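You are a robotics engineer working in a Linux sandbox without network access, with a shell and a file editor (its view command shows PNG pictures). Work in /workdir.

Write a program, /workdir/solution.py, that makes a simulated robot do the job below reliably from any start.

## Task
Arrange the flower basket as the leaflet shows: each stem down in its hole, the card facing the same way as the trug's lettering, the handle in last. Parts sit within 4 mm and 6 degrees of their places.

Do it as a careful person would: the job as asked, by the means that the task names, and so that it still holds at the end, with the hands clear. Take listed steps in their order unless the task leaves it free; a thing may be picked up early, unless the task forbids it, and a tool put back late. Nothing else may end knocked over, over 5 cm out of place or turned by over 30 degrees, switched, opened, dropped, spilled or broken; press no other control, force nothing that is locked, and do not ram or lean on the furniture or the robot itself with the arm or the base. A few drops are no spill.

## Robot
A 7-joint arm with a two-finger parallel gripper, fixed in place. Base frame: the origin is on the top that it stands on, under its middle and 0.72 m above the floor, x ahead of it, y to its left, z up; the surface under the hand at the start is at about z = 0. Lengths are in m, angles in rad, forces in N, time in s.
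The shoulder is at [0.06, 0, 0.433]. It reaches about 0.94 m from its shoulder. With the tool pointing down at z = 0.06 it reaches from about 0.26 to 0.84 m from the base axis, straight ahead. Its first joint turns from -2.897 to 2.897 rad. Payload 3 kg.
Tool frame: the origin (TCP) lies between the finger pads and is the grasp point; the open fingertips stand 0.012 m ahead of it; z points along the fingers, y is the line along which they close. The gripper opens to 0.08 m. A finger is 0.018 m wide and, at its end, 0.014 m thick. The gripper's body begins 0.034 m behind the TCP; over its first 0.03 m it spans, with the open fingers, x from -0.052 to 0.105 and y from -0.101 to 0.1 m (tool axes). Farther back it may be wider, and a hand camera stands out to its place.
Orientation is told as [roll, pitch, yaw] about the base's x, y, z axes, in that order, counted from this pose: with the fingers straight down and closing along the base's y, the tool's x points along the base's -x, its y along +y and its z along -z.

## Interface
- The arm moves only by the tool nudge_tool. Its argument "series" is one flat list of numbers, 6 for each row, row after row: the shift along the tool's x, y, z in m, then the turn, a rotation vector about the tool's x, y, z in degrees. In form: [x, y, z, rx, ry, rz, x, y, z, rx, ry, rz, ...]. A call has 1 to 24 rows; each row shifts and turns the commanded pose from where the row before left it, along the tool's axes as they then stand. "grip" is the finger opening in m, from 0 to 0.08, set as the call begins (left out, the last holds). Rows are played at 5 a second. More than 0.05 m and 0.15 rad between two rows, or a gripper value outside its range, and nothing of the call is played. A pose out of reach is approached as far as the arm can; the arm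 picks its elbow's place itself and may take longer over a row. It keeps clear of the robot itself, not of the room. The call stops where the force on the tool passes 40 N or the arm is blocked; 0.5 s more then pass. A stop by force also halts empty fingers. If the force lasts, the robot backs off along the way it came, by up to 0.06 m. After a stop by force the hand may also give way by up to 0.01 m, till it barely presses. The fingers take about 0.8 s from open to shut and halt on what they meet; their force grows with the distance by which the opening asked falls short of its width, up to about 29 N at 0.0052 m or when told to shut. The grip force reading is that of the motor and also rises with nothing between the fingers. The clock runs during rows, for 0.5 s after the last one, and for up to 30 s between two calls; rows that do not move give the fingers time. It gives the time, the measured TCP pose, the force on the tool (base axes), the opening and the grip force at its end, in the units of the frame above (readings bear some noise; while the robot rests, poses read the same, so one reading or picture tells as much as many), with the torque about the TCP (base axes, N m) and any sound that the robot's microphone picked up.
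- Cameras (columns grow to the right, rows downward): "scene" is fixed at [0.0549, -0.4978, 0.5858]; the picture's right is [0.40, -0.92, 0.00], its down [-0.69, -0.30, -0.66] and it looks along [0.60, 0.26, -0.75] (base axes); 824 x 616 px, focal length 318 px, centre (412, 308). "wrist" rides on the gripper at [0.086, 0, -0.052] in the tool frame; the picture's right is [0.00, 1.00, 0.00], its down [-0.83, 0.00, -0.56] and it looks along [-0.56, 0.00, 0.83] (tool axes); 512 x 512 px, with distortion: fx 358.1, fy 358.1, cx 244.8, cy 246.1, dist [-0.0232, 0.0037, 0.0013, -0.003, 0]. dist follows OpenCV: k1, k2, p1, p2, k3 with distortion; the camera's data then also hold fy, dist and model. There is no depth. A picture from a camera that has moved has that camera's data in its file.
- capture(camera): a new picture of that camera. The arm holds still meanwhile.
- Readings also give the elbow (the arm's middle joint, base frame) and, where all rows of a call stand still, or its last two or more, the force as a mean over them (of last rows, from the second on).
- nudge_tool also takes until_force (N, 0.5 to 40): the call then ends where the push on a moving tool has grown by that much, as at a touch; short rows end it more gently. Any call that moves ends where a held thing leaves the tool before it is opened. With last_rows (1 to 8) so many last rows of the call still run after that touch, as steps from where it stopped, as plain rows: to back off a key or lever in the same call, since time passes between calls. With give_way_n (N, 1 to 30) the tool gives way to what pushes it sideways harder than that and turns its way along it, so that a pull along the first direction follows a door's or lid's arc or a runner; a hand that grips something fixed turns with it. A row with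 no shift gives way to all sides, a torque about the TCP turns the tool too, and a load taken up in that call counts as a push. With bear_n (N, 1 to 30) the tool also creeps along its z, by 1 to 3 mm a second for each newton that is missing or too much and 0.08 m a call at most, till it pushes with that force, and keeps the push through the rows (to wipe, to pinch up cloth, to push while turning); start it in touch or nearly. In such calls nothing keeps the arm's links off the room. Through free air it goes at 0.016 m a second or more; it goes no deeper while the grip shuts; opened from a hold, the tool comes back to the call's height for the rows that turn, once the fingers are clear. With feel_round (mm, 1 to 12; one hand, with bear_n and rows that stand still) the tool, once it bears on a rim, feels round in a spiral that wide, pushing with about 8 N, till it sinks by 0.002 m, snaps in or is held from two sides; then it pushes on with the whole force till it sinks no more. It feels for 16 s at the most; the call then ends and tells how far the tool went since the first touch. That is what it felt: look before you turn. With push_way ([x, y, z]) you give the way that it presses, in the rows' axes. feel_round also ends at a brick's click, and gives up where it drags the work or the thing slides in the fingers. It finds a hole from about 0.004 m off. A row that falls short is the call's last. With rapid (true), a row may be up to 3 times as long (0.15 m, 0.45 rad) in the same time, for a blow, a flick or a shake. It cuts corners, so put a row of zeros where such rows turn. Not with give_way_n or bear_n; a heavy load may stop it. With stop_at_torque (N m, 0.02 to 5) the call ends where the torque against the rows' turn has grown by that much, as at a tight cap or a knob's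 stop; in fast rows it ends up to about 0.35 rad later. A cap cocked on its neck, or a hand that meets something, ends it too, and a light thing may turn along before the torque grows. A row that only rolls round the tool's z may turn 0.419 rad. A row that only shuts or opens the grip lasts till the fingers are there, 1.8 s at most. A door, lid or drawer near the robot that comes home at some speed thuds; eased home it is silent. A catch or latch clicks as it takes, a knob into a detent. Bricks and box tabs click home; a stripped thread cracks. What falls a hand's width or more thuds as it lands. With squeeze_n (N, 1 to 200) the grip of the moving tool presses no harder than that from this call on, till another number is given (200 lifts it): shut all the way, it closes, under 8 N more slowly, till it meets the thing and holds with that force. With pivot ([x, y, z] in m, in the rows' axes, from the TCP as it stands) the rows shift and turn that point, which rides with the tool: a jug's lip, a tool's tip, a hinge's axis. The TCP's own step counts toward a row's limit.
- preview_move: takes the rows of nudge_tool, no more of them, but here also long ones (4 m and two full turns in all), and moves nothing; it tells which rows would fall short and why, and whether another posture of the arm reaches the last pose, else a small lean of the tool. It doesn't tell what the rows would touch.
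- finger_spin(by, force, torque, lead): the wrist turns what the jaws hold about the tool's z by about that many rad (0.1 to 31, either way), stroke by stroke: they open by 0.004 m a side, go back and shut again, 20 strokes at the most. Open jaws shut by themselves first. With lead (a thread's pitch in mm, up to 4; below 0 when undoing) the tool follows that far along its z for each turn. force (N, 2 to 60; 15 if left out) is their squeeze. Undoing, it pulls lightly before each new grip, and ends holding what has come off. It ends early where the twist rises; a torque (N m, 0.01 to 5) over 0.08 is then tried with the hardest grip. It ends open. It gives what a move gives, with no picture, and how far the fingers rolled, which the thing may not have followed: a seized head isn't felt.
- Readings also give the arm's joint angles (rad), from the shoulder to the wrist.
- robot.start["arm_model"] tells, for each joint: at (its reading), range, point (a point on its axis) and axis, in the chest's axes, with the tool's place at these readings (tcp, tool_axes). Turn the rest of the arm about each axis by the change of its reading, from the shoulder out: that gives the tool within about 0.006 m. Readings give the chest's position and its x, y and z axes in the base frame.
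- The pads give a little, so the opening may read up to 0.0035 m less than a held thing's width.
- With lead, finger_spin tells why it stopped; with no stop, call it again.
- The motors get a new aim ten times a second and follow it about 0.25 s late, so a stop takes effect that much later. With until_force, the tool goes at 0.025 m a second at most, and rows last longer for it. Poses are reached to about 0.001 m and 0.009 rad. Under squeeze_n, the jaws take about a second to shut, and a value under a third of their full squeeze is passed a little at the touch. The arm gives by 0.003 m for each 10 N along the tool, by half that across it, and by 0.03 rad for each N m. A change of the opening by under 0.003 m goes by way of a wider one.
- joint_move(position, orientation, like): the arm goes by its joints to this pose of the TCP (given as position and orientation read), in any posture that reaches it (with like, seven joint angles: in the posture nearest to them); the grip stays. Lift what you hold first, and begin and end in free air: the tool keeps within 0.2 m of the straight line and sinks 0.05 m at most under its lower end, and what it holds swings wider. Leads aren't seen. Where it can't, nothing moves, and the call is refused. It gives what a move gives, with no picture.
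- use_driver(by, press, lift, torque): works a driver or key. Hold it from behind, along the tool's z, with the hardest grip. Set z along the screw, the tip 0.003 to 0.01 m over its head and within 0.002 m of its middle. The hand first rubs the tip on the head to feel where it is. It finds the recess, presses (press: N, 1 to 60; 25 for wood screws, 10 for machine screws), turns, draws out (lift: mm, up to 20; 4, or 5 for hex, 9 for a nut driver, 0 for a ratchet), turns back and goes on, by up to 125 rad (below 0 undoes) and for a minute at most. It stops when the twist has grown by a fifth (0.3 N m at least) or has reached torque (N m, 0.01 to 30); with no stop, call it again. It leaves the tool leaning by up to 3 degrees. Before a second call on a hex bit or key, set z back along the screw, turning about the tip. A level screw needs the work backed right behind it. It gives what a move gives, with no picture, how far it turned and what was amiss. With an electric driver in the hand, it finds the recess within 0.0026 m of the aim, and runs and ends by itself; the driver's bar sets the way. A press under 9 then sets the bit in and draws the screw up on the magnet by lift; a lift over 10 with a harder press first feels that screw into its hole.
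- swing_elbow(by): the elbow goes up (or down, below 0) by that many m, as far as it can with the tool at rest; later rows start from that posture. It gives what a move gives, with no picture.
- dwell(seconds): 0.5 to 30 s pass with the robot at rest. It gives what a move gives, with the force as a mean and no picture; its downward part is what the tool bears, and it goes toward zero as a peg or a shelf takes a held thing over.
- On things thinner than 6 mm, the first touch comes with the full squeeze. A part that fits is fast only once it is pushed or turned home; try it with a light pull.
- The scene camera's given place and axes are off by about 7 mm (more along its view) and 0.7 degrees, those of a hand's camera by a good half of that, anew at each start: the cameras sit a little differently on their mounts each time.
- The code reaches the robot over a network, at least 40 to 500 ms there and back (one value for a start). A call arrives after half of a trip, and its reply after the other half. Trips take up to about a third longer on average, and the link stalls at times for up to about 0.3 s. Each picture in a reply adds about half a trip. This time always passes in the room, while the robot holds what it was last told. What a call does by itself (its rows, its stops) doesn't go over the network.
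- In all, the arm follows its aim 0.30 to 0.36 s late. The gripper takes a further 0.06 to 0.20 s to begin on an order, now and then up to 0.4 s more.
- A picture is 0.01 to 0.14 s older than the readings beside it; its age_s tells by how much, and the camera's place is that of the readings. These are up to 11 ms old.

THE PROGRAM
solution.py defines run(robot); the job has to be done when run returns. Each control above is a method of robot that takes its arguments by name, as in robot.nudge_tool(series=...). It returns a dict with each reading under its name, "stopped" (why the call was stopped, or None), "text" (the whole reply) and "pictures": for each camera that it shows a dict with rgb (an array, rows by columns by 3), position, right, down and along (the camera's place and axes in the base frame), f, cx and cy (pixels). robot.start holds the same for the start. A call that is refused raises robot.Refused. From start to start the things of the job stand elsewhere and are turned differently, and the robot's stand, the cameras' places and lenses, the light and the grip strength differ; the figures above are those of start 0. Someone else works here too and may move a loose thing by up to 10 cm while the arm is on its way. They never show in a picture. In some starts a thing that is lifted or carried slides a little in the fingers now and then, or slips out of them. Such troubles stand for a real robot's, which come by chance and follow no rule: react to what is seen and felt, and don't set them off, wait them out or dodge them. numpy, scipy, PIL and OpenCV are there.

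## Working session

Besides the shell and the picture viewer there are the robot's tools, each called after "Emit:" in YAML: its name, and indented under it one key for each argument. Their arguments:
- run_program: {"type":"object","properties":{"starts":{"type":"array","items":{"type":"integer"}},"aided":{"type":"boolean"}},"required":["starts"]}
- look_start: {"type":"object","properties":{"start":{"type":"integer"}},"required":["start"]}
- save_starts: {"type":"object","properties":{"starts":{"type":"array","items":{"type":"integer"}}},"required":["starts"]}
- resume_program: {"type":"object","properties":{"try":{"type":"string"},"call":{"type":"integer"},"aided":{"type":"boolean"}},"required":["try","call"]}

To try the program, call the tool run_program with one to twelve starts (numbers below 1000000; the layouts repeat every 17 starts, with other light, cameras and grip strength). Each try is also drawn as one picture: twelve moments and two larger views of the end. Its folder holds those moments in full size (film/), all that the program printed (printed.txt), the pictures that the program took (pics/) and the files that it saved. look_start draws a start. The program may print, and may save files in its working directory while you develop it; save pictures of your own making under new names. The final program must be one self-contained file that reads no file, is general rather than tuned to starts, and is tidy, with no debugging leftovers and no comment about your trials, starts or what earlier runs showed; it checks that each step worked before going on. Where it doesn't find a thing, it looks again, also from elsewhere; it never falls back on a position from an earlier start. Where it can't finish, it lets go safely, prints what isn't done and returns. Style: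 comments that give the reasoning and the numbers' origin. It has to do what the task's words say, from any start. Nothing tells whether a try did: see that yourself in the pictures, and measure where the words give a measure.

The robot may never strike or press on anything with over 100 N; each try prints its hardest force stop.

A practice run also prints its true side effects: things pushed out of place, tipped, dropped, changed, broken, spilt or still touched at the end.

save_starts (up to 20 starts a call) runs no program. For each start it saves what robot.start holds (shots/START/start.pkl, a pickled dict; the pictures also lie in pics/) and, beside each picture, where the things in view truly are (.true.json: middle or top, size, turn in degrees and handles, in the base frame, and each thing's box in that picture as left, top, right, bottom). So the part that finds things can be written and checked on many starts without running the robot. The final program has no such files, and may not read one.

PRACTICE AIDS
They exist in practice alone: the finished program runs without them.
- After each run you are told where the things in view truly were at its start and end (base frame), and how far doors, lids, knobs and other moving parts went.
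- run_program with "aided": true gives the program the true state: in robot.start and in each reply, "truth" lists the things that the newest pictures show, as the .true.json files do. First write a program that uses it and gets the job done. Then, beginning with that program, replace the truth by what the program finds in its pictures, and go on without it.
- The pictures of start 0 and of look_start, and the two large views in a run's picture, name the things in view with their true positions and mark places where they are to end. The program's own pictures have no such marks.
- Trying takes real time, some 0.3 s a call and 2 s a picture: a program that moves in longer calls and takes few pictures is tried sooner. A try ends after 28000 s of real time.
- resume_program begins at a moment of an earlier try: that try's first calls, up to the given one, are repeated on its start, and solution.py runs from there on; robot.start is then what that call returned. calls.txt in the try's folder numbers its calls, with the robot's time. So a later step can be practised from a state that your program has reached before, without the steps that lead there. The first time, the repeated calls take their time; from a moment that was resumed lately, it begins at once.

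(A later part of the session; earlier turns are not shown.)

```bash
cd /workdir; cat parts/90_* parts/95_*
```

```text
# ---------------------------------------------------------------------------------------------
# The hand: picking up, measuring in the fingers, setting in and laying down.
# ---------------------------------------------------------------------------------------------

TOUCH = 4  # N: well over the force reading's noise of 1 N, and harmless to foam and wire


class Feeler:
    """Works out where a hole is from the heights at which a tip lands round it: on the chamfer it
    lands the deeper the nearer it is. Offsets are along and across the way in which a held thing
    can slide between the pads; the camera measures that way to 2.5 mm, the other to 1 mm."""

    STEP = 0.0004

    def __init__(self, slot):
        self.slot = slot
        self.x, self.y, self.z = np.meshgrid(*(np.arange(-count, count + 1) * self.STEP for count in (25, 12, 15)),
                                             indexing="ij")
        self.odds = (1 + ((self.x / 0.0025) ** 2 + (self.y / 0.001) ** 2 + (self.z / 0.002) ** 2) / 4) ** -3

    def best(self):
        """The offset at which the tip is most likely to go in."""
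        odds = ndimage.gaussian_filter(self.odds.sum(2), 0.6 * self.slot.play / self.STEP, mode="constant")
        at = np.unravel_index(odds.argmax(), odds.shape)
        return np.array([self.x[at][0], self.y[at][0]])

    def landed(self, offset, depth):
        off = np.hypot(self.x - offset[0], self.y - offset[1])
        misfit = (np.maximum(self.slot.chamfer - off, 0) + self.z - depth) / 0.0005
        self.odds *= (0.03 + ramp(off, self.slot.play, 0.001)) * (1 + misfit ** 2 / 4) ** -2.5


class Hand:
    """Handles one thing at a time, and raises a Mishap where a step is not as it should be."""

    def __init__(self, arm, eyes, world):
        self.arm, self.eyes, self.world = arm, eyes, world
        self.hold = self.grasp = None  # grasp: the tool's pose in the held thing's frame
        self.gripped = 0.0             # the width that the fingers read when they took it

    def _carry(self, thing, grasp):
        self.world.held, self.grasp = thing, grasp
        own = inverse(grasp) if thing else None
        self.arm.load = Thing(thing.kind, own).balls(np.eye(4)) if thing else NO_BALLS
        self.eyes.held = [carry(own, part.points) for part in thing.kind.parts] if thing else []

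    def _here(self):
        return self.arm.tool[:3, 3]

    def _keep(self):
        """Makes sure that the held thing is still between the fingers."""
        if self.world.held and self.arm.width < 0.3 * self.gripped:
            name = self.world.held.kind.name
            self._carry(None, None)
            raise Mishap(f"the {name} slipped out", self._here())

    def _go(self, joints, stops):
        """Goes to the first of some stops, in a posture from which the arm can follow the rest."""
        for _ in range(3):
            legs = self.arm.route(joints, stops[0], self.world.obstacles(), stops[1:])
            arrived = legs is not None and self.arm.travel(legs, self.world.obstacles())
            self._keep()
            if arrived:
                return
            self.arm.withdraw(self.world.obstacles(), 0.2)
        raise Mishap("the arm found no way")

    # -- Picking up ----------------------------------------------------------------------------

    def pick(self, thing, hold, move):
        arm, world, name = self.arm, self.world, thing.kind.name
        arm.withdraw(world.obstacles())
        arm.grip(hold.opening)
        self._go(move.joints, move.stops)
        planned = thing.frame
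        if not world.stays(thing, [self.eyes.snap()]):
            raise Mishap(f"the {name} is no longer where it was", thing.anchor)
        before, at, after = thing.frame @ inverse(planned) @ np.array(move.stops)
        self.eyes.pictures.clear()
        if arm.line(before, shifted(at, 0.2 * (before - at)[:3, 3]), step=0.005, rest=0, until_force=TOUCH):
            arm.line(at, step=0.0025, until_force=TOUCH)
        off = inverse(at) @ arm.tool
        note("reached", thing, np.round(1000 * off[:3, 3], 1), arm.force)
        # The pads give by up to 3.5 mm, and a chenille head squeezes to under half its width.
        if norm(off[:3, 3]) > 0.004 or not 0.2 * hold.width < arm.grip(0) < hold.width + 0.003:
            note("no grip", arm.width)
            arm.grip(hold.opening)
            arm.line(before, step=0.01)
            raise Mishap(f"the fingers did not get the {name}", thing.anchor)
        note("gripped", arm.width, hold.width)
        world.things.remove(thing)
        self.hold, self.gripped = hold, arm.width
        self._carry(thing, hold.tool @ pose(off[:3, 3] * (1, 0, 1)))  # the fingers centre it
        free = arm.line(shifted(arm.aim, (after - at)[:3, 3]), step=0.004, until_force=3 * TOUCH)
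        self._keep()
        if not free:
            self.let_go(arm.tool @ inverse(self.grasp))
            raise Mishap(f"the {name} did not come free", thing.anchor)
        arm.withdraw(world.obstacles())
        self._keep()
        self.gauge(thing.anchor)

    def gauge(self, *places):
        """Measures how the held thing sits. The pads leave it free to slide in their plane and to
        turn about the line between them; if it is not where it was, those ways are searched."""
        arm, kind, picture = self.arm, self.world.held.kind, self.eyes.shoot()
        frame = arm.tool @ inverse(self.grasp)
        pivot = pose(self.hold.point, self.grasp[:3, :3])
        middles, halves, _ = hand_boxes(arm.width, body=False)
        fingers = Obstacles([Shape(list(zip(arm.tool @ pose(middles), halves)))])

        def fitted(start, doubts):
            thing = Thing(kind, start)
            match, = fit_outlines([Fit(thing, [picture], doubts, pivot, fingers)], REACHES[2:])
            return match.found + 0.5 * score(kind, thing.frame, [picture]), match, thing.frame

        best = fitted(frame, (0.001, 0.0005, 0.001, 0.03, 0.03, 0.03))
        if best[1].found < 0.5:
            slides = lattice(np.linspace(-0.012, 0.012, 7), 0, np.linspace(-0.012, 0.012, 7))
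            turns = np.linspace(-0.8, 0.8, 65)
            trials = pose(slides[:, None], spin(turns[:, None] * (0, 1, 0))).reshape(-1, 4, 4)
            frames = frame @ pivot @ trials @ inverse(pivot)
            unlikely = (8 * norm(slides)[:, None] + 0.1 * np.abs(turns)).ravel()
            other = fitted(frames[(score(kind, frames, [picture]) - unlikely).argmax()], (0.003, 0.0005, 0.003, 0.04, 0.08, 0.04))
            note("gauge other", best[0], other[0])
            best = other if other[0] > best[0] + 0.3 else best
        fit, match, measured = best
        change = inverse(frame @ pivot) @ measured @ pivot
        note("gauge", Thing(kind, frame), Thing(kind, measured), fit, *match, np.round(1000 * change[:3, 3], 1), np.round(np.degrees(turn_of(change[:3, :3])), 1), arm.width)
        if match.found > 0.25:
            self._carry(self.world.held, inverse(measured) @ arm.tool)
        elif self.hold.width < 0.005 and score(kind, frame, [picture]) < 0.1 and match.in_view > 0.5:
            self._carry(None, None)
            raise Mishap(f"the {kind.name} is not in the fingers", self._here(), *places)
        self.eyes.keep(picture)

    # -- Setting down --------------------------------------------------------------------------

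    def let_go(self, frame):
        """Opens the fingers just enough, and draws them back; the thing is then taken to be at frame."""
        arm, thing = self.arm, self.world.held
        arm.grip(self.hold.width + RELEASE)
        self._carry(None, None)
        arm.line(backed(arm.aim, 0.04), step=0.008, until_force=2 * TOUCH)
        thing.frame = frame
        self.world.things.append(thing)
        self.eyes.pictures.clear()

    def _plan(self, goals, costs):
        move = best_setting(self.arm, self.world.held.kind, goals, costs, self.grasp, self.hold.width,
                            self.world.obstacles())
        if move is None:
            raise Mishap(f"there is no room to set the {self.world.held.kind.name} down as it is held")
        return move

    def _show(self, move):
        """Gauges the held thing close to where it is to go, with bare table behind it and the
        trug in view beside it."""
        arm, hover, kind = self.arm, move.stops[0], self.world.held.kind
        obstacles, screens = self.world.obstacles(), self.world.screens()
        offsets = np.concatenate([length * cone(0, 0.6, 1.1, count=8) for length in (0.04, 0.08, 0.13)])
        tools = shifted(hover, offsets)
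        gaps = np.minimum(obstacles.hand_gap(tools, hand_boxes(arm.width)), obstacles.load_gap(tools, arm.load))
        costs = np.where(gaps > 0.008, 4 * norm(offsets) + 20 * np.maximum(0.03 - gaps, 0), np.inf)
        view, trug = self.eyes.pictures[-1], carry(self.world.one(TRUG).frame, TRUG.marks[0][1])
        for index in np.flatnonzero(np.isfinite(costs)):
            camera = tools[index] @ self.eyes.mount
            points = carry(tools[index] @ inverse(self.grasp), kind.marks[-1][1])
            behind = points + np.geomspace(0.01, 0.5, 30)[:, None, None] * unit(points - camera[:3, 3])
            costs[index] += 2 * (screens.point_gap(behind).min(0) < 0.005).mean() \
                - 2 * view.shows(view.pixels(carry(view.given @ inverse(camera), trug))).mean() * (kind is BRICK)
        for index in cheapest(costs)[:8]:
            joints = arm.follows(move.joints, [hover, tools[index]], obstacles)
            if joints is not None:
                self._go(joints, [tools[index], *move.stops])
                break
        self.eyes.pictures.clear()
        self.gauge()

    def set_in(self, basket, slot):
        """Brings the held thing over its place in the basket, feels it in, and lets go."""
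        for _ in range(3):
            self._show(self._plan(*basket.goals(slot)))
            move = self._plan(*basket.goals(slot))
            self._go(move.joints, move.stops)
            own = inverse(basket.goal(slot)) @ move.stops[1] @ inverse(self.grasp)
            self.eyes.snap()
            if not basket.stays(self.eyes.pictures):
                self.world.review(basket.goal(slot)[:3, 3])
            elif self._feel_in(slot, basket.goal(slot) @ own, own[2, 3]):
                return self.let_go(basket.goal(slot) @ shifted(own, -own[2, 3] * UP))
        raise Mishap(f"the {slot.kind.name} did not go into its place", basket.goal(slot)[:3, 3])

    def _feel_in(self, slot, goal, short):
        """Lowers the held thing to a goal that is short of home; tells whether it went in. Where
        it lands on the rim, it is lifted and tried where the hole is then likeliest."""
        arm, feeler, tip = self.arm, Feeler(slot), inverse(self.grasp)[:3, 3]
        along, mouth = unit(np.cross(arm.tool[:3, 1], UP)), goal[:3, 3] + (slot.depth - short) * UP
        axes = np.array([along, np.cross(UP, along), -UP])
        clear = 0.005
        for _ in range(8):
            above = shifted(goal @ self.grasp, feeler.best() @ axes[:2] + (slot.depth - short + clear) * UP)
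            if arm.line(above, step=0.005, until_force=slot.push):
                arm.trim(above, tip)
                note("above", Thing(slot.kind, arm.tool @ inverse(self.grasp)))
                if arm.line(shifted(arm.aim, -(clear + 0.006) * UP), step=0.001, rest=0, until_force=slot.push):
                    arm.line(shifted(arm.aim, -(slot.depth - short - 0.006) * UP), step=0.002, until_force=slot.push)
            self._keep()
            *offset, depth = axes @ (carry(arm.tool, tip) - mouth)
            note("felt", Thing(slot.kind, arm.tool @ inverse(self.grasp)), np.round(1000 * np.array(offset), 1), "depth", 1000 * depth, "of", slot.depth - short, arm.force)
            # The chamfers end 4 mm down, and the height in the fingers is good to about 3 mm.
            if depth > (0.009 if slot.kind in STEMS else slot.depth - 0.008):
                return True
            feeler.landed(offset, depth)
            clear = max(0.003, 0.003 - depth)
            arm.shift((clear + depth) * UP, step=0.005, rest=0)
        arm.shift(0.02 * UP, step=0.01)
        return False

    def put_down(self, goals, costs):
        """Sets the held thing on the table at the best of some goals, and finds how it came to rest."""
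        arm, world, thing = self.arm, self.world, self.world.held
        move = self._plan(goals, costs)
        self._go(move.joints, move.stops)
        self.gauge()
        goal = move.stops[1] @ inverse(self.grasp)
        arm.line(shifted(move.stops[1], 0.008 * UP), step=0.005, until_force=TOUCH)
        if not arm.stopped:
            arm.line(move.stops[1], step=0.001, until_force=TOUCH)
        self._keep()
        self.let_go(goal)
        if not world.confirm(thing):
            world.things.remove(thing)
            raise Mishap(f"the {thing.kind.name} is not where it was put", goal[:3, 3])


# ---------------------------------------------------------------------------------------------
# The job: which part goes next, and what has to be moved first.
# ---------------------------------------------------------------------------------------------

EASY = 2.2  # a transfer that costs more is so awkward that laying the flower down anew is safer
TRIES = 7   # for each of the leaflet's places


class Job:
    def __init__(self, robot):
        self.arm = Arm(robot)
        self.eyes = Eyes(robot, self.arm)
        self.world = World(self.arm, self.eyes)
        self.basket, self.hand = Basket(self.world), Hand(self.arm, self.eyes, self.world)
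        self.laid = Counter()  # how often each flower has been laid down anew

    # -- Choosing ------------------------------------------------------------------------------

    def transfer(self, thing, slot, vary=False):
        """The cost, the hold and the pick that bring a thing straight to a slot, or None."""
        obstacles, is_flower = self.world.obstacles(thing), thing.kind in FLOWERS
        pairs = grips(thing, [hold for hold in HOLDS[thing.kind] if not hold.rough], not is_flower)
        if vary and pairs:
            pairs = varied(thing, pairs, obstacles)
        return pairs and best_transfer(self.arm, thing, pairs, *self.basket.goals(slot), obstacles,
                                       lambda hold: unseen_tip(hold) * (thing.kind in STEMS))

    def any_pick(self, thing, obstacles):
        """A hold and a pick, however rough, that get a thing off its place, or None."""
        pairs = grips(thing, HOLDS[thing.kind], True)
        return pairs and (next(picks(self.arm, thing, pairs, obstacles), None)
                          or next(picks(self.arm, thing, varied(thing, pairs, obstacles), obstacles), None))

    def resting_places(self, kind, avoid=()):
        """Frames in which a flower can be laid on free table and be taken again with a good hold,
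        and their costs. Only the table between the base and the things is sure to be there."""
        world, axes = self.world, self.world.one(LEAFLET).frame
        known = carry(inverse(axes), np.vstack([np.zeros(3)] + [thing.points for thing in world.things]))
        low, high = known.min(0)[:2] + 0.02, known.max(0)[:2] - 0.02
        spots = carry(axes, lattice(*(np.arange(a, b, 0.025) for a, b in zip(low, high)), 0))
        obstacles = Obstacles(world.obstacles().shapes + self.basket.to_come())
        around = Obstacles(obstacles.shapes[1:])  # all but the table
        spots = spots[(around.point_gap(spots + 0.01 * UP) > 0.035) & (np.abs(norm(spots) - 0.55) < 0.27)]
        frames = np.concatenate([shifted(lying(kind, np.zeros(3), yaw), spots) for yaw in np.arange(12) * np.pi / 6])
        tips = carry(inverse(axes), frames[:, :3, 3])[:, :2]
        frames = frames[((tips > low) & (tips < high)).all(1)]
        free = around.load_gap(frames, Thing(kind, np.eye(4)).balls(np.eye(4))[::3])
        costs = np.where(free > 0.015, 15 * (0.06 - free), np.inf)
        for place in avoid:
            costs += 10 * np.maximum(0.3 - norm((frames[:, :3, 3] - place)[:, :2]), 0)
        frames, costs = frames[cheapest(costs)], costs[cheapest(costs)]
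        # The usual holds: on the head, leaning by 45 degrees with the camera high or low.
        ease = np.zeros(len(frames))
        for side, turn in ((1, np.eye(4)), (-1, HALF_TURN)):
            hold = hold_at(np.mean(kind.drum[:2]) * UP, 0, 2 * kind.drum[2] + 0.016, 0, 45 * side)
            tools = frames @ turn @ hold.tool
            tools = tools if tools[0, 2, 2] < 0 else frames @ turn @ HALF_TURN @ hold.tool
            gaps = np.minimum(*(around.hand_gap(backed(tools, by), hand_boxes(hold.opening)) for by in (0, BACK_OFF)))
            own = cheapest(np.where((gaps > 0.008) & workable(tools, -1), costs, np.inf))[:160]
            ease[own] += np.exp(-self.arm.reachable(tools[own], obstacles, effort=0)[1] - 20 * np.maximum(0.03 - gaps[own], 0))
        costs = np.where(ease > 0, costs - np.log(ease + 1e-9), np.inf)
        best = cheapest(costs)[:60]
        return (np.concatenate([twins(kind, shifted(frame, 0.001 * UP)) for frame in frames[best]] + [np.zeros((0, 4, 4))]),
                np.repeat(costs[best], 24))

    # -- Doing ---------------------------------------------------------------------------------

    def lay_anew(self, thing, avoid=(), depth=0):
        """Moves a flower to free table, and before it one that is in its way; tells whether it could."""
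        world = self.world
        found = self.any_pick(thing, world.obstacles(thing))
        if found:
            note("LAY ANEW", thing, nm(found[0]), found[1].cost)
            self.hand.pick(thing, *found)
            self.laid[thing] += 1
            self.hand.put_down(*self.resting_places(thing.kind, avoid))
            return True
        return depth < 2 and self.make_way(thing, avoid, depth)

    def make_way(self, thing, avoid=(), depth=0):
        """Moves the nearest flower without which a thing can be picked up; tells whether it could."""
        near = sorted((other for other in self.basket.loose(*FLOWERS)
                       if other is not thing and norm(other.middle - thing.middle) < 0.3),
                      key=lambda other: norm(other.middle - thing.middle))
        for group in [[other] for other in near[:4]] + [near]:
            if group and self.any_pick(thing, self.world.obstacles(thing, *group)):
                return any(self.lay_anew(other, (*avoid, thing.middle), depth + 1) for other in group)
        return False

    def save_hemmed_in(self):
        """Moves the flowers that the growing basket would put out of reach."""
        world, basket = self.world, self.basket
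        for thing in basket.loose(*FLOWERS):
            if not self.laid[thing] and Obstacles([world.one(TRUG).shape()]).point_gap(thing.points).min() < 0.2:
                last = [slot for slot in STEPS if slot.kind is thing.kind][-1]
                now = world.obstacles(thing)
                if not self.any_pick(thing, Obstacles(now.shapes + basket.to_come(last))) and self.any_pick(thing, now):
                    self.lay_anew(thing)

    def advance(self, slot):
        """Fills a slot, or does one thing that brings that nearer."""
        world, loose = self.world, self.basket.loose(slot.kind)
        if not loose:
            raise Mishap(f"no {slot.kind.name} was found", world.one(TRUG).anchor)
        for vary in (False, True):
            plans = [(*plan, thing) for thing in loose for plan in [self.transfer(thing, slot, vary)] if plan]
            cost, hold, pick, thing = min(plans, key=lambda plan: plan[0], default=(np.inf, None, None, None))
            note("PLAN", slot.name, cost, thing, hold and nm(hold))
            if cost > EASY and slot.kind in FLOWERS and not (thing and self.laid[thing]) \
                    and any(self.lay_anew(each) for each in sorted(loose, key=self.laid.__getitem__)):
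                return
            if plans:
                self.hand.pick(thing, hold, pick)
                self.hand.set_in(self.basket, slot)
                return self.basket.inspect(thing)
        if not any(self.make_way(thing) for thing in loose):
            raise Mishap(f"the {slot.kind.name} is out of the hand's reach", loose[0].anchor)

    def empty_hand(self):
        thing = self.world.held
        if thing:
            self.hand.put_down(*self.resting_places(thing.kind))

    def build(self):
        tries, checked = Counter(), []
        self.save_hemmed_in()
        while True:
            undone = self.basket.undone()
            slot = undone[0] if undone else None
            tries[slot] += 1
            if tries[slot] > TRIES:
                raise Trouble("a step failed too often")
            try:
                self.empty_hand()
                # The whole basket is checked before the handle closes it, and again at the end.
                if len(undone) < 2 and checked != [undone]:
                    self.basket.inspect(*[self.basket.filling(each) for each in STEPS if each not in undone])
                    checked = [undone]
                elif slot:
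                    checked = []
                    self.advance(slot)
                else:
                    return
            except Mishap as mishap:
                print(f"Trying again: {mishap}.")
                note("MISHAP", mishap)
                for place in mishap.places:
                    self.world.review(place)
```

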